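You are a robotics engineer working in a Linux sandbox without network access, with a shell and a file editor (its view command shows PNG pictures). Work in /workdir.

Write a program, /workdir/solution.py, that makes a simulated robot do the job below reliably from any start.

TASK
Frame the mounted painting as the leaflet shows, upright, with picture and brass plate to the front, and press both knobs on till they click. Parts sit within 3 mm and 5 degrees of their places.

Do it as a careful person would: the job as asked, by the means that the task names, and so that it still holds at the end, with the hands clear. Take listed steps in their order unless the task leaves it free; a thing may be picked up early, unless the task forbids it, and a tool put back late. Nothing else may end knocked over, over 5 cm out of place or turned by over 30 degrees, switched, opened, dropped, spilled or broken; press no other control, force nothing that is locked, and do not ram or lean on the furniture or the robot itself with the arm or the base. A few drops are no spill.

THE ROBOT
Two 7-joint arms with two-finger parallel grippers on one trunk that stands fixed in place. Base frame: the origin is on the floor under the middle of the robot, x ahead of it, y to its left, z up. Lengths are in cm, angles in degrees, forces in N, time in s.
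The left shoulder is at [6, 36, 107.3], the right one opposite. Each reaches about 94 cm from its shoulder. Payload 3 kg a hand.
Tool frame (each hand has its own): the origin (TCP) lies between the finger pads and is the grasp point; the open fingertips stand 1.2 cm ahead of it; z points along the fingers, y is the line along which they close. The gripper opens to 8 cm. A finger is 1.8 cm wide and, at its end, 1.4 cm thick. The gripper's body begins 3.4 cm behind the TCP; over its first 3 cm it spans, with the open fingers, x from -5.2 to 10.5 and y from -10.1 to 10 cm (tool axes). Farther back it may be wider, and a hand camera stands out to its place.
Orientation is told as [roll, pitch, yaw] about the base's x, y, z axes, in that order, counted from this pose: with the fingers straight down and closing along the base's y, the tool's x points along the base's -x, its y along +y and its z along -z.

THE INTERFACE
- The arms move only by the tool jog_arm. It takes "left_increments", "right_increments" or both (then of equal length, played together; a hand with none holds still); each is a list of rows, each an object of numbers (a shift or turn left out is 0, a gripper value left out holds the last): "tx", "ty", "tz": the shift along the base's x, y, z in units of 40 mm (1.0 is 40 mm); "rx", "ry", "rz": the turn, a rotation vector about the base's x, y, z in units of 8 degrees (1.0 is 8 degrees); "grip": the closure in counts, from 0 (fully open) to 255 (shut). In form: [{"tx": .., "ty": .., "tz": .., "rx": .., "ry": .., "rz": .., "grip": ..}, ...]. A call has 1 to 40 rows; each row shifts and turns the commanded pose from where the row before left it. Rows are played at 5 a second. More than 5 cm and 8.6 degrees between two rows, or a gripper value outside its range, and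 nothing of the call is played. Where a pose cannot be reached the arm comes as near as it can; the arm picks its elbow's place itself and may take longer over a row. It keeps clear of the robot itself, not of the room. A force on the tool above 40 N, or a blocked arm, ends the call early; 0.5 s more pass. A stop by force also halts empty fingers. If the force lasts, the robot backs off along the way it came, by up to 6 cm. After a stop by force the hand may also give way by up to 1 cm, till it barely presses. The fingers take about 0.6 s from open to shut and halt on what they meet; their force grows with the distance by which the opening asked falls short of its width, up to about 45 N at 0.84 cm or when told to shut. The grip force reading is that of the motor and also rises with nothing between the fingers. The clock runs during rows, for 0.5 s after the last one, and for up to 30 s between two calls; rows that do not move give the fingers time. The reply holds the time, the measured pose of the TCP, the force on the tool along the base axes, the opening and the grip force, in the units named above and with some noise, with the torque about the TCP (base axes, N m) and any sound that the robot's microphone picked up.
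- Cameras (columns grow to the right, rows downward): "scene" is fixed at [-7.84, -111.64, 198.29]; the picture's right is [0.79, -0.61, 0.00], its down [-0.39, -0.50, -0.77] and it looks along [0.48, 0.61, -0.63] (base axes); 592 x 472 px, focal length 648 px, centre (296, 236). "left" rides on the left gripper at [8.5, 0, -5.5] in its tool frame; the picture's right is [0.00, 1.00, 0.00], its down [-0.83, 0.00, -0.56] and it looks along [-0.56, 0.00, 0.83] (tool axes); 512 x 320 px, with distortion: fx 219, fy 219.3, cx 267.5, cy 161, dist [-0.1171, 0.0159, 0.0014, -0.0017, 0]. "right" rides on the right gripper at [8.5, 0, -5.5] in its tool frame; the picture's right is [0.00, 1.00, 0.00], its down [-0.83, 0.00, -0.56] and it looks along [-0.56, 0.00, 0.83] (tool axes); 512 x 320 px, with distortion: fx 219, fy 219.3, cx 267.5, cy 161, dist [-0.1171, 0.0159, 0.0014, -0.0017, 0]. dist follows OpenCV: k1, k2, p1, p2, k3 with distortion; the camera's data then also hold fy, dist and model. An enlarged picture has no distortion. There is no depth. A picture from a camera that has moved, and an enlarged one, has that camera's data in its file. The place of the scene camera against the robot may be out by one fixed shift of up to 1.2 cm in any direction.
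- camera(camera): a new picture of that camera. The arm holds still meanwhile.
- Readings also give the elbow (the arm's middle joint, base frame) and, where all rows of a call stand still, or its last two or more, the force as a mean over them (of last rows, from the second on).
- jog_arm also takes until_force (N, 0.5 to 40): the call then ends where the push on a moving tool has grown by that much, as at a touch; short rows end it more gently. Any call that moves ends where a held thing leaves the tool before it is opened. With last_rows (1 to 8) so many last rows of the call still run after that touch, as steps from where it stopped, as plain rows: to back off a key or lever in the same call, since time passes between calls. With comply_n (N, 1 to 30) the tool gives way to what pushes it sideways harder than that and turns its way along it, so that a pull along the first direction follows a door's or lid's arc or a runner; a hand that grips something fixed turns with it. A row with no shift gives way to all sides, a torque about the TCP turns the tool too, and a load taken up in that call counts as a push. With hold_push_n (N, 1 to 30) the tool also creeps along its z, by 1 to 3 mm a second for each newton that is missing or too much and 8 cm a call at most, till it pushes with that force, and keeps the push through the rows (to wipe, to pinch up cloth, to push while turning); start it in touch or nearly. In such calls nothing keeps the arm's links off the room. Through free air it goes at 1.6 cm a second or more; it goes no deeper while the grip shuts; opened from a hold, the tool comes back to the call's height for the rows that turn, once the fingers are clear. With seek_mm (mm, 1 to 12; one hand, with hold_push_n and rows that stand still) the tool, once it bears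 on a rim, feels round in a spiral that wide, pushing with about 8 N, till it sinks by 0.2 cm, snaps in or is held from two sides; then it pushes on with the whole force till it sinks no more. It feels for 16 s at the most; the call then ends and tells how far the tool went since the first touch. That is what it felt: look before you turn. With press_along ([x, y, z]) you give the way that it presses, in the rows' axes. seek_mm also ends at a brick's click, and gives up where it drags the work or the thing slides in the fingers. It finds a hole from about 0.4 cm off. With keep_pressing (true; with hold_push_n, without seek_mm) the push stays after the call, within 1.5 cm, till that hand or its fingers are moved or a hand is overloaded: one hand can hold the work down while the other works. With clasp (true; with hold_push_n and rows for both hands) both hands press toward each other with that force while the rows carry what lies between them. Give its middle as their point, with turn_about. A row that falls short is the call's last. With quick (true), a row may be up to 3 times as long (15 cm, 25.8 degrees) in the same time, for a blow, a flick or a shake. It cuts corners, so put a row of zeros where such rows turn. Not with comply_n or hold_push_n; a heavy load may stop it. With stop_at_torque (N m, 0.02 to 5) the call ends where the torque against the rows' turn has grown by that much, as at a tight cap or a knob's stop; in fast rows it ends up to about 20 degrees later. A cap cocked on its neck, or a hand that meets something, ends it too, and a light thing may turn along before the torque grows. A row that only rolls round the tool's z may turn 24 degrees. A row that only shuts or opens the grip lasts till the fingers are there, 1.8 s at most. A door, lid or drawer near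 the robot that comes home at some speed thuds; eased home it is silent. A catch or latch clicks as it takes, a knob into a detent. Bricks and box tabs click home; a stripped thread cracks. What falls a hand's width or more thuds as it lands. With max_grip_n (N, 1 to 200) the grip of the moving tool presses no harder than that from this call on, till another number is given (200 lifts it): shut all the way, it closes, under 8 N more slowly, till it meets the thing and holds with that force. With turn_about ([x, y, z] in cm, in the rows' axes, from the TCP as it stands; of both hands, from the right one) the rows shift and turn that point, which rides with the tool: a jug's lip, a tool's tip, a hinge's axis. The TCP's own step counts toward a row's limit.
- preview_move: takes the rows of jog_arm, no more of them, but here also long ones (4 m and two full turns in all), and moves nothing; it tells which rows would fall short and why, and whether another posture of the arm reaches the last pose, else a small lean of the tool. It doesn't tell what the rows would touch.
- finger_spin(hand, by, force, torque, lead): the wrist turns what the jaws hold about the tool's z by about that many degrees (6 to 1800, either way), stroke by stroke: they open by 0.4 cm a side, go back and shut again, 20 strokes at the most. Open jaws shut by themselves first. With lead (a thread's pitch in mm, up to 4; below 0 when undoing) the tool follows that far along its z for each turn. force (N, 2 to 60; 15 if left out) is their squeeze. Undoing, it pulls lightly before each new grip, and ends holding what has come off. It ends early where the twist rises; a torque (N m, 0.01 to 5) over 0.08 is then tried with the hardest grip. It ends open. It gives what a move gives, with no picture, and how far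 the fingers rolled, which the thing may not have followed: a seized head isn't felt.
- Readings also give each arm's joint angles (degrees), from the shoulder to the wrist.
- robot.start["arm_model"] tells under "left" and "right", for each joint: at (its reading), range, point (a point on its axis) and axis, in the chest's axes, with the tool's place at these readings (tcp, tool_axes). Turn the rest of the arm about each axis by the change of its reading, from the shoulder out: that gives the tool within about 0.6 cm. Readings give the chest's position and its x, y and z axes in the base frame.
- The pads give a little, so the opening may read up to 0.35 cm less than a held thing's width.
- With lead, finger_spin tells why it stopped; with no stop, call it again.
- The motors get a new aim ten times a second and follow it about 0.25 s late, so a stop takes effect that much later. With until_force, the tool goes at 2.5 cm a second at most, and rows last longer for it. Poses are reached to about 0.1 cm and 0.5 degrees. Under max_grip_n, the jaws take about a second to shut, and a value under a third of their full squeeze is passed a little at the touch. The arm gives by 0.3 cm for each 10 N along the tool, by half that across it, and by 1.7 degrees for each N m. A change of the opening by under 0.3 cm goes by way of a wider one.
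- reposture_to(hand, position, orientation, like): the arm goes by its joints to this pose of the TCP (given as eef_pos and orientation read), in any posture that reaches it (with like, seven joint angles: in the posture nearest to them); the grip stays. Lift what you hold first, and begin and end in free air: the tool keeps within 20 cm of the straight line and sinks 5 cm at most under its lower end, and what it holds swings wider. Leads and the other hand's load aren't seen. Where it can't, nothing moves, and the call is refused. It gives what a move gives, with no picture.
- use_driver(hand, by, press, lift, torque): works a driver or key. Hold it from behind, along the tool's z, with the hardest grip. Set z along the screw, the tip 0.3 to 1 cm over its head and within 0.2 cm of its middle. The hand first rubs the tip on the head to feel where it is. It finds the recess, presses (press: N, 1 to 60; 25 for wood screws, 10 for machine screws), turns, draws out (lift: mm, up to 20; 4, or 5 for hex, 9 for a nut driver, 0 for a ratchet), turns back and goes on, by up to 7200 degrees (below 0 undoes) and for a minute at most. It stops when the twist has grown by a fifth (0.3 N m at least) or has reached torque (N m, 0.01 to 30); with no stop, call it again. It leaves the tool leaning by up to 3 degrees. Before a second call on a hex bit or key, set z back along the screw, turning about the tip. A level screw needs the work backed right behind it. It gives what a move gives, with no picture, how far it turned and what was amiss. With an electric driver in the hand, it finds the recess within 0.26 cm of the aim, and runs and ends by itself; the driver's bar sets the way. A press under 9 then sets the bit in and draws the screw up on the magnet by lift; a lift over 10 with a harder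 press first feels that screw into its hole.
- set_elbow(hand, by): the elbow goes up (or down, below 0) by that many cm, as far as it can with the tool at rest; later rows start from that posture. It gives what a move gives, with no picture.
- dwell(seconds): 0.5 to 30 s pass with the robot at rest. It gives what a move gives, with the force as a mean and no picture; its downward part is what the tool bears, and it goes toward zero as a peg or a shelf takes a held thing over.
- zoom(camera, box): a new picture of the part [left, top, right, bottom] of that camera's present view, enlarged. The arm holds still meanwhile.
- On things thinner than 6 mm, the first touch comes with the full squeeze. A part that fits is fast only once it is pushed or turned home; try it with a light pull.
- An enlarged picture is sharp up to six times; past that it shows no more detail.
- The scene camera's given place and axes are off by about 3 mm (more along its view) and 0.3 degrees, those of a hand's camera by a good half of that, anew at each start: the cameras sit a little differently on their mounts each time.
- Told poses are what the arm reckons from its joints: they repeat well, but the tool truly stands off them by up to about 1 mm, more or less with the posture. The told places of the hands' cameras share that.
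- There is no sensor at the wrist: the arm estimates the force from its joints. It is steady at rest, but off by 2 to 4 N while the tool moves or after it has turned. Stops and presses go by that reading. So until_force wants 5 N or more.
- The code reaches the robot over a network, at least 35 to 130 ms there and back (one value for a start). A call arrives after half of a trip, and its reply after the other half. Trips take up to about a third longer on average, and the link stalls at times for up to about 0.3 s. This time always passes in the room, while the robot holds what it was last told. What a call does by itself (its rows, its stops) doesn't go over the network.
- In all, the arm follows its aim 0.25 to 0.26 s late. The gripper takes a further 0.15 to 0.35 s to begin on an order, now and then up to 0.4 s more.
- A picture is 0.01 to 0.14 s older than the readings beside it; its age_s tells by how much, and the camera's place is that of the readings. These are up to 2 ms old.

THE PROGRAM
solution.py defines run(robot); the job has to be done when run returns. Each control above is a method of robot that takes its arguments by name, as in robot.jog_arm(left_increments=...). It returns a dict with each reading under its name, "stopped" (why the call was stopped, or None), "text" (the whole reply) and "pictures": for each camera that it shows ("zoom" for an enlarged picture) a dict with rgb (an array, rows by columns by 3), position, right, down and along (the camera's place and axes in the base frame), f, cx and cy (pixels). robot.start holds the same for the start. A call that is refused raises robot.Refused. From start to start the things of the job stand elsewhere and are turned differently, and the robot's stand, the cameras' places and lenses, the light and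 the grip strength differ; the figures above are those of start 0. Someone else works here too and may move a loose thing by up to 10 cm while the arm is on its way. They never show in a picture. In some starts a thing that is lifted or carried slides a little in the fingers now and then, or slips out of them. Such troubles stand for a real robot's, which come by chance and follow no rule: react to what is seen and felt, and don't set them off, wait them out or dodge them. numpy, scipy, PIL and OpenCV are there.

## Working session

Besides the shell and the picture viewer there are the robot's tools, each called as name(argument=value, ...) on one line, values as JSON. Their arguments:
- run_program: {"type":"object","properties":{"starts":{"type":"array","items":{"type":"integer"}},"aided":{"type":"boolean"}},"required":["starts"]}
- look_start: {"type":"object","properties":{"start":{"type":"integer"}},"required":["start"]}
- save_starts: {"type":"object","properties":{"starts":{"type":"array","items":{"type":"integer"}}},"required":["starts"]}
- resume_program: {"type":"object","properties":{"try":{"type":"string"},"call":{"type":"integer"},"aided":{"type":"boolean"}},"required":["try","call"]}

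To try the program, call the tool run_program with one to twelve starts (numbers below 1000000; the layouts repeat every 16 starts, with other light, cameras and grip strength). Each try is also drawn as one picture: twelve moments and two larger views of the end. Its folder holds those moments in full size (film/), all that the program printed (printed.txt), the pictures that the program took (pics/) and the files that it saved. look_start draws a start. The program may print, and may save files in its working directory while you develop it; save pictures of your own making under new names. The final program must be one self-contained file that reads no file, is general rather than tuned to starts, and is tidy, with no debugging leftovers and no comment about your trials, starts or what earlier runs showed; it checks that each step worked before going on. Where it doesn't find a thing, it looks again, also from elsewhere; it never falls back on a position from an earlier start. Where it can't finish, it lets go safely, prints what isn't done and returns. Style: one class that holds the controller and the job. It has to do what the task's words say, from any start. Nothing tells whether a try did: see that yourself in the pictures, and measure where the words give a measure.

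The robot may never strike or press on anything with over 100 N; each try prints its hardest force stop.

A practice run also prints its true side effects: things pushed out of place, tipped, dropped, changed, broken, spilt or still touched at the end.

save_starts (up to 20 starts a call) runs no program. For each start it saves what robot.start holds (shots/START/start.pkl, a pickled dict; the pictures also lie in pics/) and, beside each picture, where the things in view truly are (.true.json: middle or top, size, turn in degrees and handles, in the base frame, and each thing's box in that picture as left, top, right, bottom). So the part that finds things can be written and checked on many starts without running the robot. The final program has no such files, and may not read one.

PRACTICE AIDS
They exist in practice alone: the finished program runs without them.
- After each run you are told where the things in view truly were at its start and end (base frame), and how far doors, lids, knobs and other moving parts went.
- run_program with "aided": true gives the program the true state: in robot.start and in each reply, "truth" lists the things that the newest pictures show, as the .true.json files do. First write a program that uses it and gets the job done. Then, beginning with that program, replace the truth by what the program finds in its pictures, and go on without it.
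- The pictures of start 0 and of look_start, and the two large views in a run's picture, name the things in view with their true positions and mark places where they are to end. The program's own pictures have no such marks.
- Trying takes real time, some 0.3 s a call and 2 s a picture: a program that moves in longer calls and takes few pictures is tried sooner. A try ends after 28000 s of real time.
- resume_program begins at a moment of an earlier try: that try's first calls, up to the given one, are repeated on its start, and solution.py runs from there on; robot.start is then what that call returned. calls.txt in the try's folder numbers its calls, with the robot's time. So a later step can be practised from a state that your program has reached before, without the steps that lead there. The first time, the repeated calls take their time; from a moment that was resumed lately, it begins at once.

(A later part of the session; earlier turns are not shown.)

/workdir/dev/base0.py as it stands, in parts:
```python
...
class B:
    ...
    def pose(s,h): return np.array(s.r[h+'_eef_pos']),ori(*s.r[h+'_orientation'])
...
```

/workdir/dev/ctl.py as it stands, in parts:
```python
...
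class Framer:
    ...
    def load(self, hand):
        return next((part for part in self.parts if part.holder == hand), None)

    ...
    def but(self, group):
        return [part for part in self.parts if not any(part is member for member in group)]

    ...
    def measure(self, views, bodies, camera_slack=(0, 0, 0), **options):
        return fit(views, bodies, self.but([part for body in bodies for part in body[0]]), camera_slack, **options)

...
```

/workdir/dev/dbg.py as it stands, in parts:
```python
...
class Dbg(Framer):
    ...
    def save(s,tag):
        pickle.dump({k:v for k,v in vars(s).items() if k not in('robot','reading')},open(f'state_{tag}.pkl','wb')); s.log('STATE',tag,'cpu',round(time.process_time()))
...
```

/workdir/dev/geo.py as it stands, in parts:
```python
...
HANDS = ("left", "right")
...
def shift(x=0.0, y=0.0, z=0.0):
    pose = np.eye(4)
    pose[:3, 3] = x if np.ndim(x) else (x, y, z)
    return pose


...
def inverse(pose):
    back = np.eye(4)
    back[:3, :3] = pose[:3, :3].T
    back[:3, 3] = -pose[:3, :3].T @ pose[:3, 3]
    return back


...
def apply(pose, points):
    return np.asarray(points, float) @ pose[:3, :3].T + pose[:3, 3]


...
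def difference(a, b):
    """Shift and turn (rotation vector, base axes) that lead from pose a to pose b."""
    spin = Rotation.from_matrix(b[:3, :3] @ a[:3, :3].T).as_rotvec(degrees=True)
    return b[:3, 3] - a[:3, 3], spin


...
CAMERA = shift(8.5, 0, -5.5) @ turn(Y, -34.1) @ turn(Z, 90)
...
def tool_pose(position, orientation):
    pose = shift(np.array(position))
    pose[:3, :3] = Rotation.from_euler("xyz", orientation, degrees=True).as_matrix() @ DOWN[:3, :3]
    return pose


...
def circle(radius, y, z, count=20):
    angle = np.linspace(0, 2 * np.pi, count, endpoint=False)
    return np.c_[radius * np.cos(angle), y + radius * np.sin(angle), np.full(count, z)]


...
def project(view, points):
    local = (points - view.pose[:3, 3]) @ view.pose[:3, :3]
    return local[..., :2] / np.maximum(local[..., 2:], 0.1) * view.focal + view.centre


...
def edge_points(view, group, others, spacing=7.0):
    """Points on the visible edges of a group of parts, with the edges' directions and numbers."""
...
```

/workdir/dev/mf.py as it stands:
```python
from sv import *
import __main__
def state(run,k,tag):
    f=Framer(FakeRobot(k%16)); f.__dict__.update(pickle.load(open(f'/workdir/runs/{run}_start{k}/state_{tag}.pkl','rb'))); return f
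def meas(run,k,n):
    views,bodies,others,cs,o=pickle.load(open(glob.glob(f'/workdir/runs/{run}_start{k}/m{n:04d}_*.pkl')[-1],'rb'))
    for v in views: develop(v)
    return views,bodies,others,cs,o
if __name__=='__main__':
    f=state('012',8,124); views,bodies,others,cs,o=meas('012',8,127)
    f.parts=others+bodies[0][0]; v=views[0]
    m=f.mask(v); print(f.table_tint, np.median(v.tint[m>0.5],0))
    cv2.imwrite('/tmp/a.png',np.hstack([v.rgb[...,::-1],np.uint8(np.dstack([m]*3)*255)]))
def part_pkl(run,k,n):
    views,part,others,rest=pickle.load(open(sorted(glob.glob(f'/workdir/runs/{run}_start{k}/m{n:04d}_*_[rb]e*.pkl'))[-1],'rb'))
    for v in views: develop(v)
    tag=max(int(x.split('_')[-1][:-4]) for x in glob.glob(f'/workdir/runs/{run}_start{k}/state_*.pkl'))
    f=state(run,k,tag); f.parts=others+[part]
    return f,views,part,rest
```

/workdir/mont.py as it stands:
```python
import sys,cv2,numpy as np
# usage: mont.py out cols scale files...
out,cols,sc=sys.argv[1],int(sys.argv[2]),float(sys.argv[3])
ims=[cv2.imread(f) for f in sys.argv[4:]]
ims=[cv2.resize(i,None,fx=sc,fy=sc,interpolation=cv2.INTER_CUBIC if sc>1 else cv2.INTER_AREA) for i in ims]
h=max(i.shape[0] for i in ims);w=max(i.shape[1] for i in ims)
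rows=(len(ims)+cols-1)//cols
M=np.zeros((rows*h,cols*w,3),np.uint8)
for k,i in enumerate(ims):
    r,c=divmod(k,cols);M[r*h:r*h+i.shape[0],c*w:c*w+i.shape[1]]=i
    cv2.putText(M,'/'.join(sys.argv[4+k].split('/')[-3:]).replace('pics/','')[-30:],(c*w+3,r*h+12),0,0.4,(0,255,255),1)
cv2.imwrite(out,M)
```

```bash
cd /workdir/dev && ./lg 018 50 395 460 200
```

```text
[395 624s] jog left {'uf': 9} [66.81, 13.94, 91.52] F [-0.1, -3.0, 1.9] w 3.24 []
[396 624s] m0396_071_mount_still 0.98 106 [-0.08 -0.07 0. -0. -0.1 -0.16]
[397 625s] hold left mount at [-0. -0.02 15.91] z [ 0. 0. -1.] w 0.15 tool [66.82 13.95 91.51] q [ 13. 27. 7. 104. -4. 48. -70.]
[404 634s] m0404_072_mount_best 0.81 [-0.19 0.2 0.16 -0.6 0.3 0. ] 
[404 634s] fit m0404_073_mount [('mount', 0.76, 142, ([ 0.03, 0.08, 0.05, 0.2 , -0.09, -0. ])), ('plinth', 0.98, 289, ([-0.1 , 0.16, -0.04, 0.32, -0.18, 0.13]))] 
[406 637s] jog left {'uf': 8} [64.08, -6.14, 111.92] F [-0.7, 1.5, 0.2] w 0.15 []
[408 637s] m0408_074_mount_best 0.83 [-0.04 0.38 -2.09 -1.31 -0.2 -0. ] NOTE slid
[408 637s] fit m0408_075_mount [('mount', 0.75, 158, ([ 0.15, 0.01, -0.15, -0.09, -0.42, 0.02])), ('plinth', 0.86, 333, ([-0.01, 0.05, -0.02, 0.06, -0.06, -0.14]))] 
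[411 642s] jog left {'uf': 8} [63.94, -6.15, 110.01] F [-1.0, -1.2, 0.4] w 0.15 []
[413 642s] m0413_076_mount_best 0.86 [-0.06 0.42 -0.13 -1.41 -0.19 -0.01] 
[413 642s] fit m0413_077_mount [('mount', 0.75, 160, ([ 0.04, 0.11, -0.1 , 0.38, -0.22, -0.01])), ('plinth', 0.93, 329, ([ 0.04, -0.02, 0.03, -0.03, -0.01, 0.13]))] 
[415 644s] settled 2 miss [-0.02 0.01 -0.12] [ 0.05 -0.08 0.08]
[416 647s] jog left {'uf': 6} [63.98, -5.55, 109.1] F [-1.6, -0.1, 0.3] w 0.15 []
[417 650s] jog left {'uf': 8} [64.01, -6.02, 108.45] F [1.0, -1.1, -1.1] w 0.15 []
[419 650s] m0419_078_mount_best 0.88 [-0.28 -0.3 1.66 0.79 -0.89 0. ] NOTE slid
[419 650s] fit m0419_079_mount [('mount', 0.89, 138, ([-0.13, 0.07, 0.08, 0.15, 0.55, -0.03])), ('plinth', 0.94, 295, ([0.01, 0.02, 0. , 0.07, 0.03, 0.09]))] 
[419 650s] fit m0419_080_post [('post', 0.97, 88, ([ 0. , 0. , -0. , 0.04, 0.03, 1.15])), ('post', 0.98, 54, ([ 0.01, -0.01, -0. , -0. , 0.01, 0.61]))] 
[419 650s] TAP mount left [0. 0.] in depth 2.27 foot [-1.02 -0.14] [-1.24 3.05 -0.36]
[420 658s] jog left {'uf': 9} [64.22, -6.15, 96.59] F [-0.7, 0.4, 2.5] w 0.15 []
[421 658s] fit m0421_081_post [('post', 0.94, 29, ([ 0.02, -0.01, 0. , 1.61, 0.03, 2.08])), ('post', 1.0, 63, ([ 0.17, -0.02, 0. , -0. , 1.43, 1.54]))] 
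[425 660s] fit m0425_082_plinth [('plinth', 0.92, 381, ([ 0.03, -0.01, 0.01, 0.01, -0.12, -0.08]))] 
[425 660s] m0425_083_mount_best 1.02 [-0.01 -0. -0.3 -0.03 -0.06 0.04] 
[425 660s] seat mount [ 1.02 -0.3 ]
[425 660s] === install pane
[425 660s] grip pane right (0, 0) [ 0. 0. 15.9] 0.6
[432 672s] m0432_084_pane_refind 0.97 [-0.01 0.09 -0. 0.01 0.03 0.19] up 1.0
[434 676s] jog right {'uf': 9} [67.79, -46.57, 91.47] F [-0.5, 0.9, 1.1] w 3.21 []
[435 676s] m0435_085_pane_still 0.95 109 [-0.02 0. -0. 0.06 0.15 0.06]
[436 678s] hold right pane at [ 0. -0.02 15.89] z [-0. 0. -1.] w 0.18 tool [ 67.8 -46.57 91.49] q [ -5. 24. -5. 110. 3. 45. -80.]
[446 694s] m0446_086_pane_best 1.06 [-0.24 -0.07 -0.09 -0.2 0.22 -0. ] 
[446 694s] fit m0446_087_pane [('pane', 0.98, 154, ([ 0.01, 0.02, -0.04, 0.09, -0.02, -0. ])), ('plinth', 0.91, 309, ([ 0.14, -0.15, -0.02, -0.25, 0.16, 0.23]))] 
[448 697s] jog right {'uf': 8} [63.57, -6.73, 111.81] F [-0.5, -0.8, 1.1] w 0.18 []
[450 697s] m0450_088_pane_best 1.07 [ 0.02 -0.07 0.13 -0.18 0.09 -0. ] 
[450 697s] fit m0450_089_pane [('pane', 0.99, 156, ([-0. , 0.02, -0.07, 0.16, 0.04, -0. ])), ('plinth', 0.88, 333, ([-0.04, -0.05, 0.02, -0.11, 0.09, -0.11]))] 
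[453 701s] settled 3 miss [-0.02 -0.02 -0.17] [ 0.11 -0.4 -0.09]
[454 703s] jog right {'uf': 6} [63.51, -7.5, 111.32] F [0.1, -1.4, 4.6] w 0.18 []
[455 706s] jog right {'uf': 8} [63.51, -6.77, 111.06] F [-0.6, 0.4, -0.2] w 0.18 ['stopped in row 11 (right hand): TOUCH
[455 706s] TAP pane right [0. 0.] OUT depth 0.15 foot [-0.07 0.11] [ 0.69 0.11 -0.06]
[458 709s] jog right {'uf': 8} [63.53, -6.65, 111.97] F [0.2, 0.1, 1.1] w 0.18 []
[460 709s] m0460_090_pane_best 1.07 [ 0.17 -0.05 0. -0.27 0.81 -0. ] 
[460 709s] fit m0460_091_pane [('pane', 0.99, 159, ([ 0.01, 0. , -0.06, 0.08, -0.01, 0. ])), ('plinth', 0.89, 328, ([-0. , -0.02, -0.03, -0.05, 0.03, -0.2 ]))] 
```

```bash
cd /workdir/runs/018_start48 && python3 ../../mont.py /tmp/a.png 1 1.0 m0426_076_mount_best.jpg m0452_081_mount.jpg; python3 -c "
import cv2; print(cv2.imread('m0426_076_mount_best.jpg').shape)"
```

```text
(320, 1024, 3)
```

View /tmp/a.png

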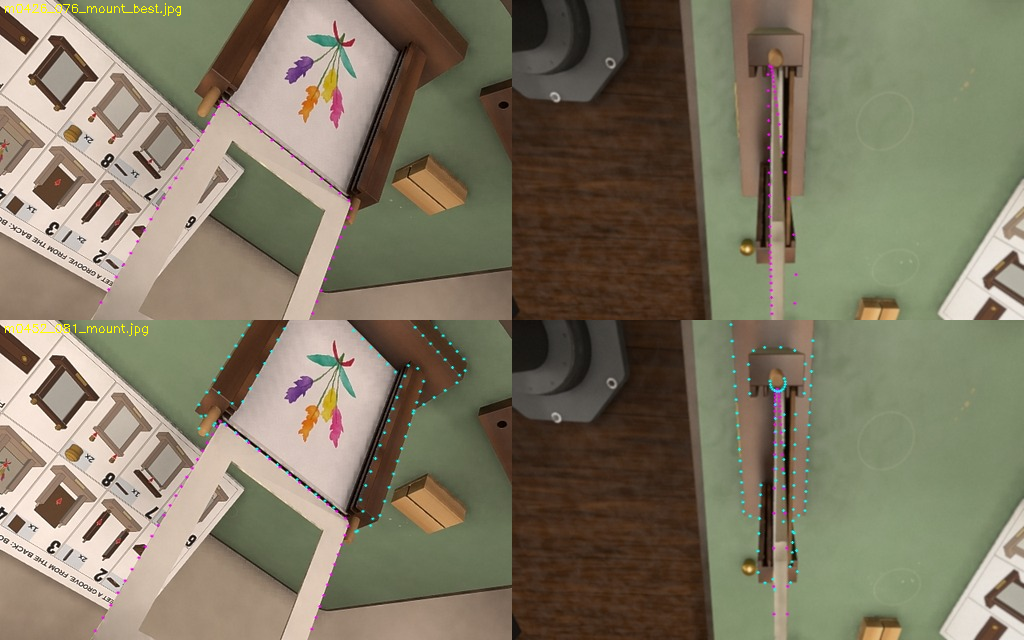

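```bash
cd /workdir/dev && cat sv.py | head -40; cat > k.py <<'E'
from mf import *
import sys
run,k,n=sys.argv[1],int(sys.argv[2]),int(sys.argv[3])
f,views,part,rest=part_pkl(run,k,n)
tool,slack=rest
print(inverse(tool)@part.pose)
ims=[]
def dr(w,part):
    im=cv2.resize(w.rgb[:,:,::-1],None,fx=3,fy=3,interpolation=cv2.INTER_CUBIC)
    for u in project(w,edge_points(w,[part],f.but([part]),12.)[0]): cv2.circle(im,(int((u[0]*3+1)*8),int((u[1]*3+1)*8)),8,(255,0,255),-1,cv2.LINE_AA,3)
    return im
a=dr(views[1],part)[:,600:1000]
start=part.pose
print(f.measure(views,[([part],tool,slack)])[0],np.r_[difference(inverse(tool)@start,inverse(tool)@part.pose)])
b=dr(views[1],part)[:,600:1000]
for v in views:
    part.pose=start
    print(v.camera,f.measure([v],[([part],tool,slack)])[0],np.r_[difference(inverse(tool)@start,inverse(tool)@part.pose)])
c=cv2.resize(views[1].rgb[:,:,::-1],None,fx=3,fy=3,interpolation=cv2.INTER_CUBIC)[:,600:1000]
cv2.imwrite('/tmp/a.png',np.hstack([c,a,b]))
E
export OMP_NUM_THREADS=1 OPENBLAS_NUM_THREADS=1; python3 k.py 018 48 426
```

```text
from fake import *
import glob
def load(k):
    f=glob.glob(f'/workdir/runs/01[01]_start{k+16}/survey_*.pkl')[0]
    views,T=pickle.load(open(f,'rb'))
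    for v in views: develop(v)
    return views,T
def relab(v):
    v.lab=cv2.cvtColor(cv2.GaussianBlur(v.rgb.astype(np.float32)/255,(0,0),0.8),cv2.COLOR_RGB2Lab)*np.float32([0.8,1,1])
def tile(ims,cols):
    h=max(i.shape[0] for i in ims);w=max(i.shape[1] for i in ims)
    M=np.zeros((-(-len(ims)//cols)*h,cols*w,3),np.uint8)
    for k,i in enumerate(ims):
        r,c=divmod(k,cols); M[r*h:r*h+i.shape[0],c*w:c*w+i.shape[1]]=i if i.ndim==3 else i[...,None]
    return M
[[-0.    1.    0.   -0.3 ]
 [ 1.    0.    0.    0.  ]
 [ 0.    0.   -1.   15.79]
 [ 0.    0.    0.    1.  ]]
[(np.float64(0.7991699960853984), 151)] [ 0.23 -0.39 -0.13  1.2   0.61  0.  ]
right [(np.float64(1.0), 78)] [ 0.27  0.02  0.21 -0.03  0.69 -0.  ]
left [(np.float64(0.7907785211210074), 73)] [ 0.27 -0.4  -0.23  1.15 -0.24 -0.02]
```

View /tmp/a.png

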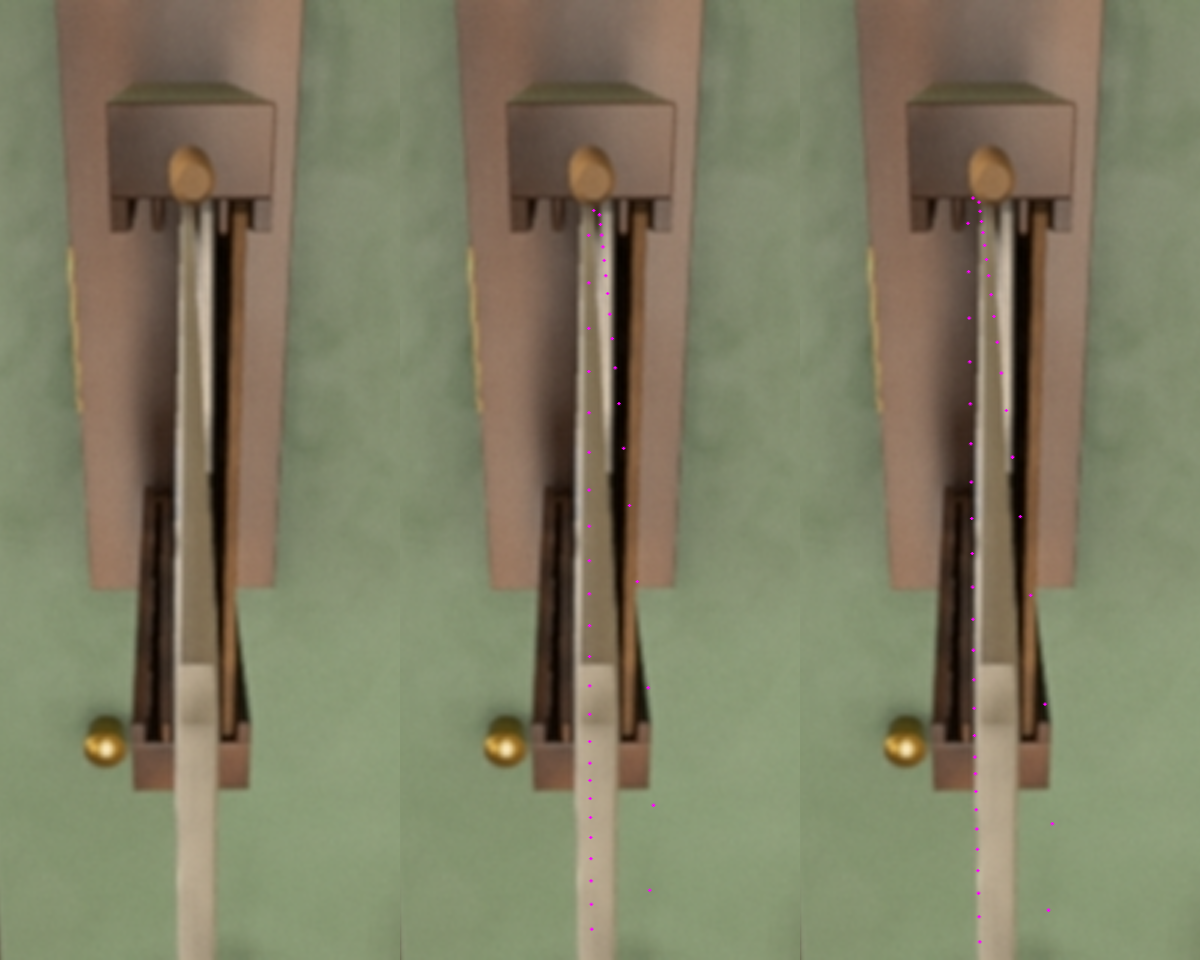

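```bash
cd /workdir/runs && for d in 017_start* 018_start*; do echo -n "$d "; grep -m1 "'left': array" $d/log.txt | sed 's/array//g; s/  */ /g' | sed 's/.*{/{/' ; done; for d in 017_start* 018_start*; do echo -n "$d: "; grep -E "(board|painting|mount|pane)_best" $d/log.txt | sed 's/  */ /g; s/\[ /[/g' | awk '{split($3,a,"_"); if(!(a[3] in s)){s[a[3]]=1; printf "%s %s y%s r%s | ", a[3],$4,$6,$8}}'; echo; done
```

```text
017_start38 {'left': ([ 0.13, 0.02, -0.07, 0.18, -0.79, -0.07, 0.16]), 'right': ([ 0.08, -0.06, -0.08, 0.14, 0.29, -0.11, 0.73])}
017_start39 {'left': ([-0.13, 0.2 , -0.16, 0.05, -0.03, -0.09, -0.09]), 'right': ([ 0.18, -0.18, -0.31, -0.09, -0.14, -0.01, 0.37])}
017_start40 {'left': ([-0. , -0.03, -0.21, -0.1 , -0.28, -0.34, -0.13]), 'right': ([ 0.11, -0.08, -0.19, -0.13, 0.1 , -0.11, 0.12])}
017_start41 {'left': ([-0.05, -0.04, 0.21, -0.06, 0.06, 0.07, 0.53]), 'right': ([-0.03, -0.06, 0.03, 0.24, 0.11, -0.09, -0.01])}
017_start42 {'left': ([-0.11, -0.04, -0.44, -0.38, -0.23, 0. , 0.03]), 'right': ([-0.1 , -0.21, 0.12, 0.05, 0. , 0.14, 0.16])}
017_start43 {'left': ([-0.11, -0.01, 0.12, 0.16, -0.04, -0. , 0.2 ]), 'right': ([ 0.13, -0.04, -0.23, 0.02, 0.03, -0.32, 0.27])}
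017_start44 {'left': ([ 0.24, 0.21, -0.04, 0.42, -0.31, -0.09, 0.27]), 'right': ([-0.11, -0.04, 0.22, -0.2 , -0.15, -0.18, 0.54])}
017_start45 {'left': ([ 0.26, 0.03, -0.18, 0.35, -0.55, -0.14, 0.07]), 'right': ([-0.15, -0.15, 0.2 , -0.14, 0.38, -0.31, 0.05])}
018_start46 {'left': ([ 0.06, -0.02, 0.23, 0.24, -0.21, -0.22, -0.5 ]), 'right': ([ 0.15, -0.03, -0.13, 0.03, 0.12, -0.07, 0.07])}
018_start47 {'left': ([ 0.12, -0.03, -0.52, -0.13, 0.09, -0.24, 0.3 ]), 'right': ([ 0.12, -0.06, -0.02, -0.24, 0.04, -0.02, 0.34])}
018_start48 {'left': ([-0.29, -0.05, -0.24, -0.51, 0.21, 0.3 , -0.34]), 'right': ([-0.16, -0.06, -0.08, 0.19, -0.09, 0.35, 0.11])}
018_start49 {'left': ([ 0.05, 0.04, 0.36, 0.04, -0.29, -0.26, 0.18]), 'right': ([-0.03, -0.06, -0.2 , -0.11, 0.12, -0.1 , 0.01])}
018_start50 {'left': ([-0.31, -0.13, 0.07, 0.18, 0.3 , -0.09, 0.02]), 'right': ([-0.1 , 0.13, 0.13, -0.04, 0.36, -0.07, -0. ])}
018_start51 {'left': ([ 0.53, -0.03, -0.17, -0.23, -0.21, -0.14, 0.59]), 'right': ([-0.16, 0.02, -0.07, 0.1 , 0.45, -0.21, 0.08])}
018_start54 {'left': ([ 0.05, -0.11, -0.51, 0.02, -0.22, -0.18, 0.37]), 'right': ([-0.23, -0.11, 0.11, -0.07, 0.23, 0.01, 0.32])}
018_start59 {'left': ([ 0.35, 0.37, -0.47, 0.13, -0.38, -0.54, -0.16]), 'right': ([ 0.02, 0.19, -0.28, -0.03, 0.17, -0.26, 0.39])}
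017_start38: 
017_start39: board 0.91 y-0.2 r0.34 | painting 1.07 y-0.03 r-0.07 | mount 1.04 y0.01 r-0.12 | pane 0.98 y-0.08 r0.01 | 
017_start40: board 1.01 y0.12 r-0.2 | painting 1.06 y0.03 r-0.16 | mount 1.08 y0.07 r0.04 | pane 1.06 y-0.01 r-0.01 | 
017_start41: board 1.04 y0.1 r-0.32 | painting 1.07 y-0.02 r-0.13 | mount 0.98 y0.01 r-0.06 | pane 1.07 y-0.05 r-0.08 | 
017_start42: board 1.02 y-0.19 r0.54 | painting 1.07 y0.07 r-0.27 | mount 1.03 y0.06 r-0.17 | pane 0.99 y0.07 r-0.27 | 
017_start43: 
017_start44: board 0.94 y0.14 r-0.15 | painting 1.08 y-0.09 r0.15 | mount 1.08 y0.13 r0.2 | pane 1.08 y-0.13 r0.08 | 
017_start45: board 0.89 y0.28 r-0.51 | 
018_start46: board 0.97 y0.1 r-0.11 | painting 1.06 y0.09 r-0.35 | mount 0.9 y0.05 r-0.08 | pane 1.05 y0.08 r-0.13 | 
018_start47: board 0.97 y0.13 r-0.41 | painting 0.96 y0.04 r-0.14 | mount 1.03 y0.11 r-0.34 | pane 0.91 y-0.01 r-0.14 | 
018_start48: board 0.67 y-0.38 r1.3 | painting 1.08 y-0.09 r-0.03 | mount 0.87 y-0.4 r1.3 | 
018_start49: board 0.94 y0.01 r-0.17 | painting 1.05 y0.03 r-0.13 | mount 1.0 y0.14 r-0.54 | pane 1.07 y0. r-0.06 | 
018_start50: board 0.72 y0.24 r-0.54 | painting 0.81 y0.14 r-0.88 | mount 0.81 y0.2 r-0.6 | pane 1.06 y-0.07 r-0.2 | 
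018_start51: 
018_start54: board 1.02 y0.1 r-0.16 | painting 1.07 y-0.04 r-0.1 | mount 1.08 y-0.02 r-0.34 | pane 1.07 y-0.03 r-0.33 | 
018_start59: board 0.84 y0.14 r-0.43 | painting 1.04 y0.1 r-0.06 | mount 0.64 y0.15 r-0.38 | pane 0.97 y0.1 r-0.07 | 
```

```bash
cd /workdir && ls shots | head -30; python3 - <<'E'
import cv2,numpy as np
a=cv2.imread('start0/pics/000_left.png'); b=cv2.imread('start0/pics/000_right.png')
cv2.imwrite('/tmp/a.png',np.vstack([cv2.resize(x[120:],None,fx=2.4,fy=2.4,interpolation=cv2.INTER_CUBIC) for x in (a,b)]))
E
ls runs/018_start48/pics | head -20; ls runs/018_start48/pics | wc -l
```

```text
0
1
10
11
12
13
14
15
2
3
4
5
6
7
8
9
000_left.json
000_left.png
000_right.json
000_right.png
000_scene.json
000_scene.png
004_zoom.json
004_zoom.png
007_zoom.json
007_zoom.png
012_zoom.json
012_zoom.png
016_zoom.json
016_zoom.png
021_zoom.json
021_zoom.png
025_zoom.json
025_zoom.png
034_zoom.json
034_zoom.png
476
```

View /tmp/a.png

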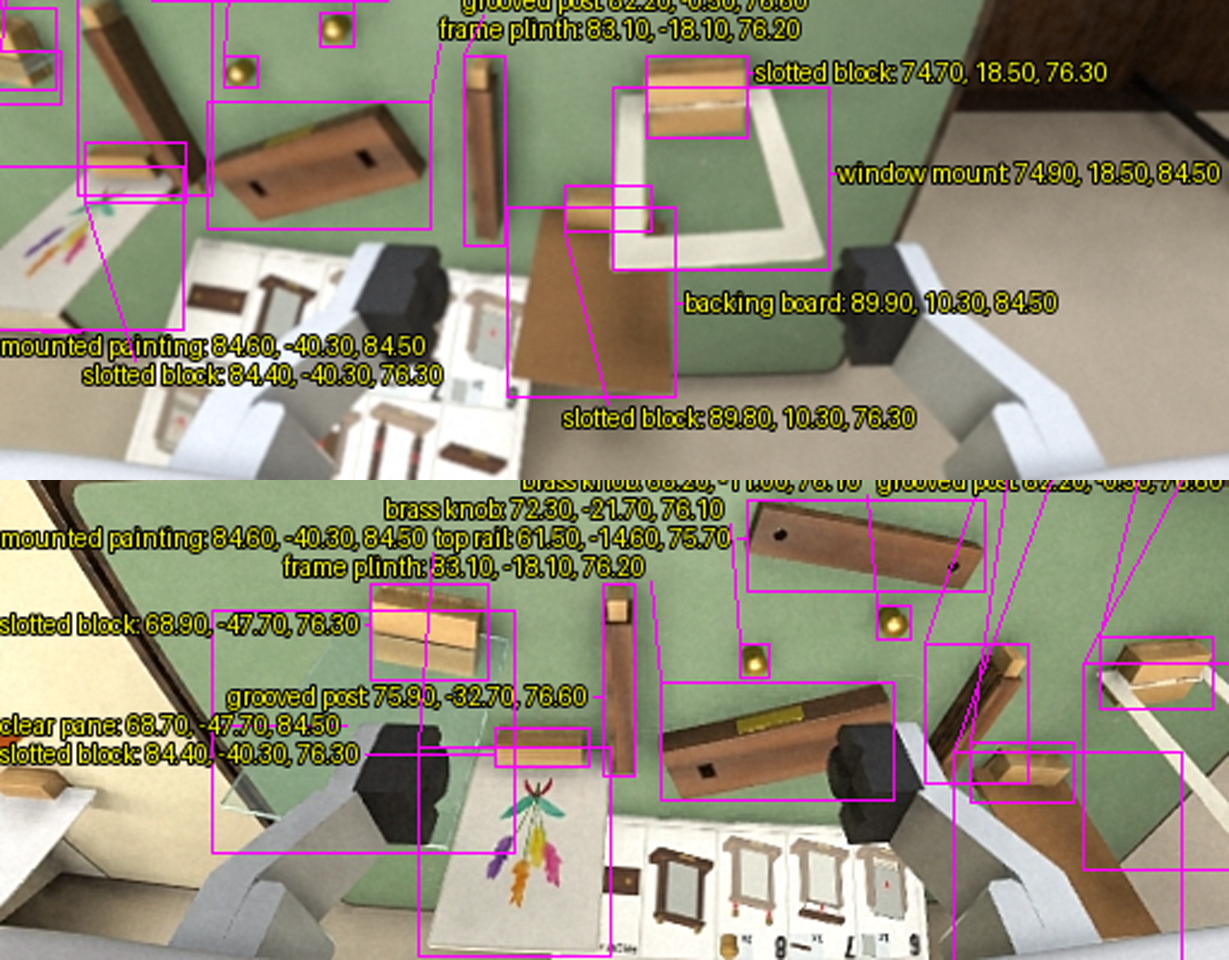

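```bash
cd /workdir/dev && cat ../runs/018_start48/pics/000_left.json; echo; cat ../runs/018_start48/pics/004_zoom.json; echo; head -5 ../runs/018_start48/calls.txt | cut -c1-300; ls ../runs/018_start48 | grep -v "^m0\|^m1"; sed -n 1,60p fake.py
```

```text
{"position": [47.71, 18.38, 112.96], "right": [-0.0015, 1.0, -0.0011], "down": [0.8258, 0.0019, 0.564], "along": [0.564, -0.0001, -0.8258], "f": 219.0, "cx": 267.5, "cy": 161.0, "fy": 219.3, "dist": [-0.1171, 0.0159, 0.0014, -0.0017, 0], "model": "radial", "age_s": 0.015}
{"position": [70.88, 0.47, 133.73], "right": [-0.0013, -0.9992, 0.0406], "down": [-0.9961, 0.0049, 0.0882], "along": [-0.0883, -0.0404, -0.9953], "f": 336.6, "cx": 258.5, "cy": 233.3, "age_s": 0.048}
1 2.8 s reposture_to
2 5.5 s reposture_to
3 5.6 s zoom
4 7.3 s reposture_to
5 9.5 s reposture_to
calls.txt
film
film.png
log.txt
pics
printed.txt
solution.py
state_1089.pkl
state_169.pkl
state_220.pkl
state_307.pkl
state_363.pkl
state_402.pkl
state_467.pkl
state_480.pkl
state_589.pkl
state_602.pkl
state_699.pkl
state_713.pkl
state_861.pkl
state_873.pkl
state_975.pkl
state_991.pkl
survey_23.pkl
survey_480.pkl
survey_602.pkl
survey_713.pkl
survey_873.pkl
survey_991.pkl
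import sys,pickle,json,time,traceback,importlib.util,warnings
warnings.filterwarnings('ignore')
import numpy as np
np.set_printoptions(precision=2, suppress=True, linewidth=200)
src=open('/workdir/dev/geo.py').read()+open('/workdir/dev/ctl.py').read()
import os
if not os.path.exists('/tmp/sol_fake.py') or open('/tmp/sol_fake.py').read()!=src: open('/tmp/sol_fake.py','w').write(src)
sys.path.insert(0,'/tmp')
from sol_fake import *
import sol_fake as S
TN={'frame plinth':'plinth','grooved post':'post','clear pane':'pane','window mount':'mount','mounted painting':'painting','backing board':'board','top rail':'rail','brass knob':'knob','slotted block':'block','framing leaflet':'leaflet'}
def truth(k):
    T={}
    for c in('scene','left','right'):
        d=json.load(open(f'/workdir/shots/{k}/pics/000_{c}.true.json'))
        for t in (d if isinstance(d,list) else d['things']):
            T[(TN.get(t['name']),)+tuple(t['centre'])]=t
    return T
def part_of(kind,c,yaw):
    P=placed(*c,yaw+90)
    P=P@{'plinth':shift(0,0,1.2),'post':turn(Y,90)@turn(Z,180)@shift(0,0,-9.2),'rail':shift(0,0,-.7),'knob':shift(0,0,-1.1),'block':shift(0,0,-1.3),'leaflet':shift(-7,0,-13.3)@turn(Y,25)}.get(kind,shift(0,0,-8.9))
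    return new_part(kind,P)
class Refused(Exception): pass
class FakeRobot:
    Refused=Refused
    def __init__(s,k):
        s.start=pickle.load(open(f'/workdir/shots/{k}/start.pkl','rb'))
        s.chain={h:arm_chain(s.start,h) for h in HANDS}
        s.q={h:np.array(s.start[h+'_joint angles']) for h in HANDS}; s.w={h:8.0 for h in HANDS}; s.n=0; s.next_width=0
    def tool(s,h): return forward(s.chain[h],s.q[h])[0,6]@s.chain[h].tool
    def reply(s,stopped=None):
        s.n+=1
        r={'stopped':stopped,'text':'','time':s.n}
        for h in HANDS:
            T=s.tool(h); r[h+'_eef_pos']=T[:3,3].tolist(); r[h+'_orientation']=Rotation.from_matrix((T@inverse(DOWN))[:3,:3]).as_euler('xyz',degrees=True).tolist()
            r[h+'_joint angles']=s.q[h].tolist(); r[h+'_grip_width']=s.w[h]; r[h+'_force']=[0,0,0]; r[h+'_ft_torque']=[0,0,0]
        return r
    def reposture_to(s,hand,position,orientation,like):
        s.q[hand]=np.array(like); return s.reply()
    def dwell(s,seconds): return s.reply()
    def jog_arm(s,**a):
        for h in HANDS:
            if h+'_increments' not in a: continue
            T=s.tool(h); rows=a[h+'_increments']
            for i,r in enumerate(rows):
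                p=T[:3,3]+4*np.array([r.get(k,0) for k in('tx','ty','tz')])
                T=turn(np.array([r.get(k,0) for k in('rx','ry','rz')]),8)@T; T[:3,3]=p
                if 'grip' in r: s.w[h]=max(8*(1-r['grip']/255),s.next_width if r['grip']==255 else 0)
                if i%3==2 or i==len(rows)-1:
                    q,ok=solve_postures(s.chain[h],T[None],[s.q[h]],6,0.0); s.q[h]=q[0]
            if distance(s.tool(h),T)[0]>0.5: print('   !! jog short',h,distance(s.tool(h),T),s.q[h])
        return s.reply('touch' if a.get('until_force')==6 and len(rows)==8 else None)
class FakeFramer(Framer):
    def photo(s,*a,**k): s.pics=getattr(s,'pics',0)+1; return None
    def measure(s,views,bodies,*a,**k): return [(1.0,100)]*len(bodies),{}
    def refind(s,*a,**k): pass
    def still_there(s,*a): return True
    def agreement(s,*a): return 1.0
    def check_seat(s,p,h): s.clicked=True; return 1.0,0.0
    def find_grooves(s,p,h):
```

save_starts(starts=[38,39,40,41,42,43,44,45,46,47,48,49,50,51,54,59,32,33,34,35])

```text
shots/38: start.pkl, pics/000_scene.true.json, pics/000_right.true.json, pics/000_left.true.json
shots/39: start.pkl, pics/000_scene.true.json, pics/000_right.true.json, pics/000_left.true.json
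shots/40: start.pkl, pics/000_scene.true.json, pics/000_right.true.json, pics/000_left.true.json
shots/41: start.pkl, pics/000_scene.true.json, pics/000_right.true.json, pics/000_left.true.json
shots/42: start.pkl, pics/000_scene.true.json, pics/000_right.true.json, pics/000_left.true.json
shots/43: start.pkl, pics/000_scene.true.json, pics/000_right.true.json, pics/000_left.true.json
shots/44: start.pkl, pics/000_scene.true.json, pics/000_right.true.json, pics/000_left.true.json
shots/45: start.pkl, pics/000_scene.true.json, pics/000_right.true.json, pics/000_left.true.json
shots/46: start.pkl, pics/000_scene.true.json, pics/000_right.true.json, pics/000_left.true.json
shots/47: start.pkl, pics/000_scene.true.json, pics/000_right.true.json, pics/000_left.true.json
shots/48: start.pkl, pics/000_scene.true.json, pics/000_right.true.json, pics/000_left.true.json
shots/49: start.pkl, pics/000_scene.true.json, pics/000_right.true.json, pics/000_left.true.json
shots/50: start.pkl, pics/000_scene.true.json, pics/000_right.true.json, pics/000_left.true.json
shots/51: start.pkl, pics/000_scene.true.json, pics/000_right.true.json, pics/000_left.true.json
shots/54: start.pkl, pics/000_scene.true.json, pics/000_right.true.json, pics/000_left.true.json
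shots/59: start.pkl, pics/000_scene.true.json, pics/000_right.true.json, pics/000_left.true.json
shots/32: start.pkl, pics/000_scene.true.json, pics/000_right.true.json, pics/000_left.true.json
shots/33: start.pkl, pics/000_scene.true.json, pics/000_right.true.json, pics/000_left.true.json
shots/34: start.pkl, pics/000_scene.true.json, pics/000_right.true.json, pics/000_left.true.json
shots/35: start.pkl, pics/000_scene.true.json, pics/000_right.true.json, pics/000_left.true.json
```

```bash
cd /workdir/dev && cat > fg.py <<'E'
from mf import *
KS=sorted(int(x) for x in os.listdir('/workdir/shots'))
def start(k): return pickle.load(open(f'/workdir/shots/{k}/start.pkl','rb'))
def cam_in_tool(st,h):
    p=st['pictures'][h]; T=tool_pose(st[h+'_eef_pos'],st[h+'_orientation'])
    P=shift(np.array(p['position'])); P[:3,:3]=Rotation.from_matrix(np.c_[p['right'],p['down'],p['along']]).as_matrix()
    return inverse(T)@P
def rect(st,h,x=0.9,C=None,res=0.0125):
    p=st['pictures'][h]; C=cam_in_tool(st,h) if C is None else C
    ys=np.arange(-8.5,8.5001,res); zs=np.arange(2.5,-4.5,-res)
    P=np.stack(np.broadcast_arrays(x,ys[None],zs[:,None]),-1)
    L=apply(inverse(C),P.reshape(-1,3)); K=np.array([[p['f'],0,p['cx']-.5],[0,p['fy'],p['cy']-.5],[0,0,1]])
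    u=cv2.projectPoints(L,np.zeros(3),np.zeros(3),K,np.array(p['dist'],float))[0].reshape(len(zs),len(ys),2).astype(np.float32)
    return cv2.remap(np.asarray(p['rgb']),u,None,cv2.INTER_CUBIC)
if __name__=='__main__':
    ims=[]
    for k in KS:
        st=start(k)
        for h in HANDS:
            C=cam_in_tool(st,h)
            if k<3 or k>47: print(k,h,C[:3,3],difference(CAMERA,C)[1],st['pictures'][h]['f'],st['pictures'][h]['cx'],st['pictures'][h]['cy'],st[h+'_grip_width'])
            ims.append(rect(st,h))
    m=np.median(ims,0).astype(np.uint8)[...,::-1]
    cv2.imwrite('/tmp/a.png',np.vstack([m,ims[5][...,::-1]])); np.save('/tmp/fm.npy',m)
E
python3 fg.py
```

```text
0 left [ 8.54 -0.08 -5.48] [ 0.01 -0.02  0.05] 219.0 267.5 161.0 8.0
0 right [ 8.54 -0.08 -5.48] [ 0.03 -0.05  0.02] 219.0 267.5 161.0 8.0
1 left [ 8.45 -0.06 -5.48] [ 0.04 -0.11 -0.02] 219.0 267.5 161.0 8.0
1 right [ 8.45 -0.07 -5.51] [ 0.01 -0.09 -0.04] 219.0 267.5 161.0 8.0
2 left [ 8.43 -0.02 -5.47] [-0.04 -0.19  0.06] 219.0 267.5 161.0 8.01
2 right [ 8.46 -0.05 -5.48] [-0.02 -0.18 -0.01] 219.0 267.5 161.0 8.01
48 left [ 8.45 -0.01 -5.47] [-0.04 -0.13  0.01] 219.0 267.5 161.0 8.01
48 right [ 8.4  -0.02 -5.46] [-0.04 -0.15  0.06] 219.0 267.5 161.0 8.01
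49 left [ 8.58  0.04 -5.45] [ 0.06 -0.24 -0.04] 219.0 267.5 161.0 8.01
49 right [ 8.59  0.06 -5.48] [ 0.01 -0.19 -0.07] 219.0 267.5 161.0 8.01
50 left [ 8.44  0.02 -5.48] [-0.04 -0.07  0.04] 219.0 267.5 161.0 8.01
50 right [ 8.43  0.02 -5.49] [ 0.   -0.08  0.04] 219.0 267.5 161.0 8.01
51 left [ 8.46  0.06 -5.46] [-0.07 -0.12 -0.01] 219.0 267.5 161.0 8.0
51 right [ 8.46  0.08 -5.48] [-0.03 -0.16 -0.02] 219.0 267.5 161.0 8.0
54 left [ 8.47 -0.06 -5.48] [-0.   -0.12 -0.01] 219.0 267.5 161.0 8.0
54 right [ 8.48 -0.09 -5.51] [ 0.02 -0.07  0.01] 219.0 267.5 161.0 8.0
59 left [ 8.57  0.1  -5.47] [ 0.04 -0.16 -0.04] 219.0 267.5 161.0 7.99
59 right [ 8.54  0.08 -5.49] [ 0.02 -0.12 -0.04] 219.0 267.5 161.0 7.99
```

View /tmp/a.png

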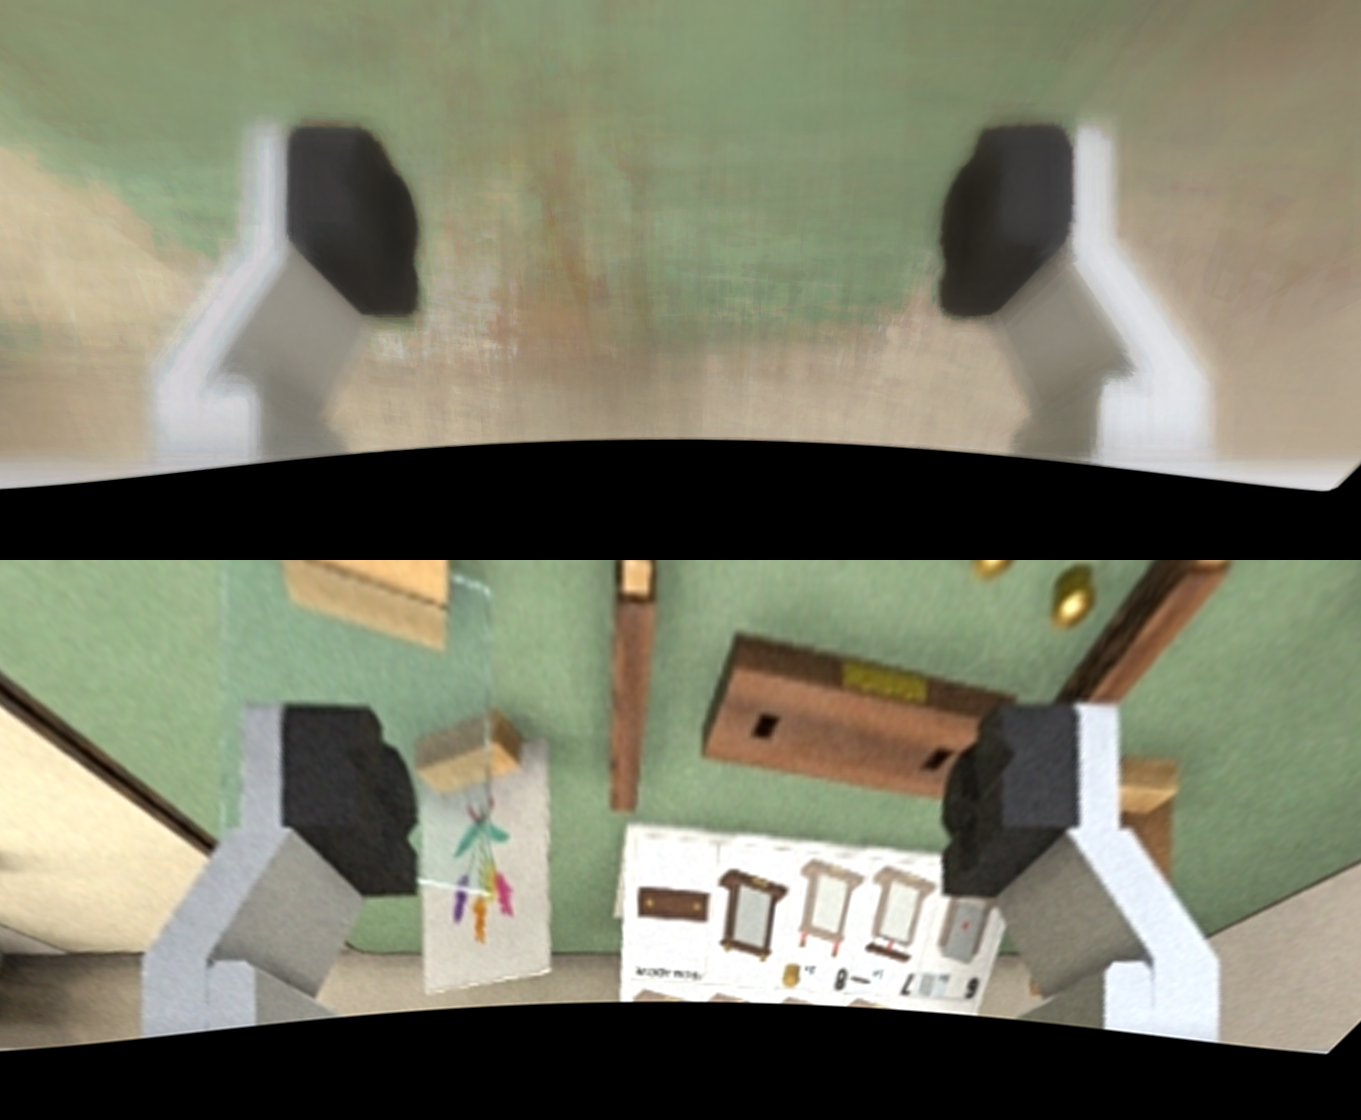

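```bash
cd /workdir/dev && cat > k.py <<'E'
from fg import *
for k in (48,49,59,54):
    st=start(k); print(k,'chest',st['chest position'],[cam_in_tool(st,h)[:3,3] for h in HANDS])
    for fn in sorted(glob.glob(f'/workdir/runs/018_start{k}/m*_best.pkl'))[:40:3]:
        n=int(os.path.basename(fn)[1:5]); f,views,part,(tool,slack)=part_pkl('018',k,n)
        if slack is not None and slack[0]!=0.5: continue
        for v in views:
            C=inverse(tool)@v.pose@inverse(f.camera_error[v.camera])
            if np.linalg.norm(C[:3,3]-CAMERA[:3,3])<1: print('  ',n,part.kind,v.camera,C[:3,3],difference(CAMERA,C)[1],'tool x',tool[:3,0],'z',tool[:3,2])
E
python3 k.py
```

```text
48 chest [0.0, 0.0, 107.31] [array([ 8.45, -0.01, -5.47]), array([ 8.4 , -0.02, -5.46])]
   212 post right [ 8.53 -0.08 -5.45] [-0.03 -0.16  0.02] tool x [ 0.05 -1.   -0.02] z [-0.    0.02 -1.  ]
   293 post left [ 8.48  0.07 -5.51] [ 0.05 -0.06 -0.  ] tool x [-0.06  1.   -0.01] z [ 0.   -0.01 -1.  ]
   342 board left [ 8.5   0.06 -5.45] [-0.03 -0.12  0.01] tool x [-0.06  1.   -0.01] z [ 0.02 -0.01 -1.  ]
   396 painting right [ 8.55 -0.08 -5.46] [ 0.04 -0.09  0.08] tool x [ 0.05 -1.   -0.01] z [-0.    0.01 -1.  ]
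   426 mount left [ 8.48  0.08 -5.45] [ 0.03 -0.15  0.02] tool x [-0.06  1.    0.  ] z [ 0.02  0.   -1.  ]
   464 mount left [ 8.51  0.08 -5.49] [-0.05 -0.1   0.02] tool x [-0.06  1.   -0.01] z [-0.   -0.01 -1.  ]
   505 mount left [ 8.47  0.09 -5.49] [-0.05 -0.1   0.01] tool x [-0.06  1.    0.01] z [ 0.02  0.01 -1.  ]
   535 mount left [ 8.48  0.06 -5.46] [-0.03 -0.13  0.01] tool x [-0.06  1.   -0.  ] z [ 0.02  0.   -1.  ]
   572 mount left [ 8.49  0.08 -5.48] [-0.04 -0.07  0.01] tool x [-0.06  1.   -0.01] z [ 0.   -0.01 -1.  ]
   588 mount left [ 8.46  0.05 -5.48] [-0.03 -0.09 -0.02] tool x [-0.06  1.   -0.01] z [ 0.02 -0.01 -1.  ]
49 chest [-0.0, -0.0, 107.29] [array([ 8.58,  0.04, -5.45]), array([ 8.59,  0.06, -5.48])]
   263 post right [ 8.48  0.07 -5.5 ] [ 0.08 -0.11 -0.01] tool x [-0.01 -1.    0.01] z [ 0.01 -0.01 -1.  ]
   379 board left [ 8.53 -0.06 -5.47] [-0.03 -0.21 -0.02] tool x [ 0.01  1.   -0.01] z [-0.   -0.01 -1.  ]
   410 painting right [ 8.48  0.07 -5.48] [ 0.06 -0.05 -0.11] tool x [-0.01 -1.   -0.01] z [ 0.    0.01 -1.  ]
   444 mount left [ 8.54 -0.07 -5.44] [-0.12 -0.19 -0.06] tool x [ 0.01  1.   -0.01] z [-0.   -0.01 -1.  ]
   496 pane right [ 8.5   0.07 -5.47] [ 0.11 -0.09 -0.02] tool x [-0.01 -1.   -0.01] z [ 0.    0.01 -1.  ]
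   526 rail right [ 8.46  0.05 -5.45] [ 0.07 -0.07 -0.09] tool x [ 0. -1.  0.] z [ 0.01 -0.   -1.  ]
   548 rail right [ 8.46  0.08 -5.49] [ 0.07 -0.05 -0.03] tool x [ 0.   -1.    0.05] z [ 0.   -0.05 -1.  ]
59 chest [-0.01, -0.0, 107.28] [array([ 8.57,  0.1 , -5.47]), array([ 8.54,  0.08, -5.49])]
   216 post right [ 8.44  0.06 -5.44] [ 0.01 -0.1   0.02] tool x [-0.01 -1.   -0.  ] z [-0.01  0.   -1.  ]
   349 board left [ 8.57 -0.04 -5.5 ] [-0.   -0.16  0.  ] tool x [ 0.02  1.   -0.  ] z [-0. -0. -1.]
   379 painting right [ 8.45  0.04 -5.48] [ 0.02 -0.06 -0.06] tool x [-0.01 -1.    0.  ] z [ 0. -0. -1.]
   417 mount left [ 8.55 -0.08 -5.49] [-0.06 -0.12 -0.05] tool x [0.01 1.   0.  ] z [ 0.  0. -1.]
   437 mount left [ 8.56 -0.04 -5.47] [-0.06 -0.16 -0.  ] tool x [0.02 1.   0.  ] z [-0.01  0.   -1.  ]
   452 mount left [ 8.57 -0.05 -5.45] [-0.08 -0.11  0.02] tool x [ 0.02  1.   -0.01] z [-0.02 -0.01 -1.  ]
   487 mount left [ 8.58 -0.07 -5.49] [-0.05 -0.13 -0.04] tool x [ 0.02  1.   -0.03] z [ 0.   -0.03 -1.  ]
   503 mount left [ 8.55 -0.07 -5.48] [-0.04 -0.16 -0.03] tool x [ 0.02  1.   -0.04] z [-0.01 -0.04 -1.  ]
   570 mount left [ 8.55 -0.05 -5.47] [ 0.02 -0.14 -0.03] tool x [ 0.02  1.   -0.04] z [-0.02 -0.04 -1.  ]
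   607 mount left [ 8.56 -0.05 -5.49] [-0.05 -0.12  0.03] tool x [ 0.02  1.   -0.01] z [-0.01 -0.01 -1.  ]
54 chest [-0.01, 0.01, 107.29] [array([ 8.47, -0.06, -5.48]), array([ 8.48, -0.09, -5.51])]
   205 post left [ 8.46  0.   -5.48] [-0.02 -0.1   0.04] tool x [0.04 1.   0.01] z [-0.    0.01 -1.  ]
   311 board left [ 8.44  0.08 -5.49] [-0.04 -0.2   0.01] tool x [ 0.04  1.   -0.  ] z [ 0. -0. -1.]
   342 painting right [ 8.59 -0.05 -5.47] [ 0.03 -0.06 -0.01] tool x [-0.04 -1.   -0.  ] z [-0.  0. -1.]
   379 mount right [ 8.61 -0.06 -5.47] [ 0.   -0.12 -0.01] tool x [-0.04 -1.   -0.  ] z [-0.  0. -1.]
   435 pane right [ 8.59 -0.02 -5.52] [ 0.03 -0.08  0.07] tool x [-0.04 -1.   -0.01] z [ 0.01  0.01 -1.  ]
   468 rail right [ 8.56 -0.05 -5.47] [-0.   -0.06  0.02] tool x [-0.03 -1.   -0.01] z [ 0.01  0.   -1.  ]
   504 knob left [ 8.48 -0.05 -5.52] [ 0.06 -0.16  0.07] tool x [-0.84  0.54  0.01] z [-0.    0.01 -1.  ]
   543 knob right [ 8.5  -0.08 -5.48] [ 0.1  -0.11 -0.01] tool x [-0.89 -0.46  0.  ] z [-0. -0. -1.]
```

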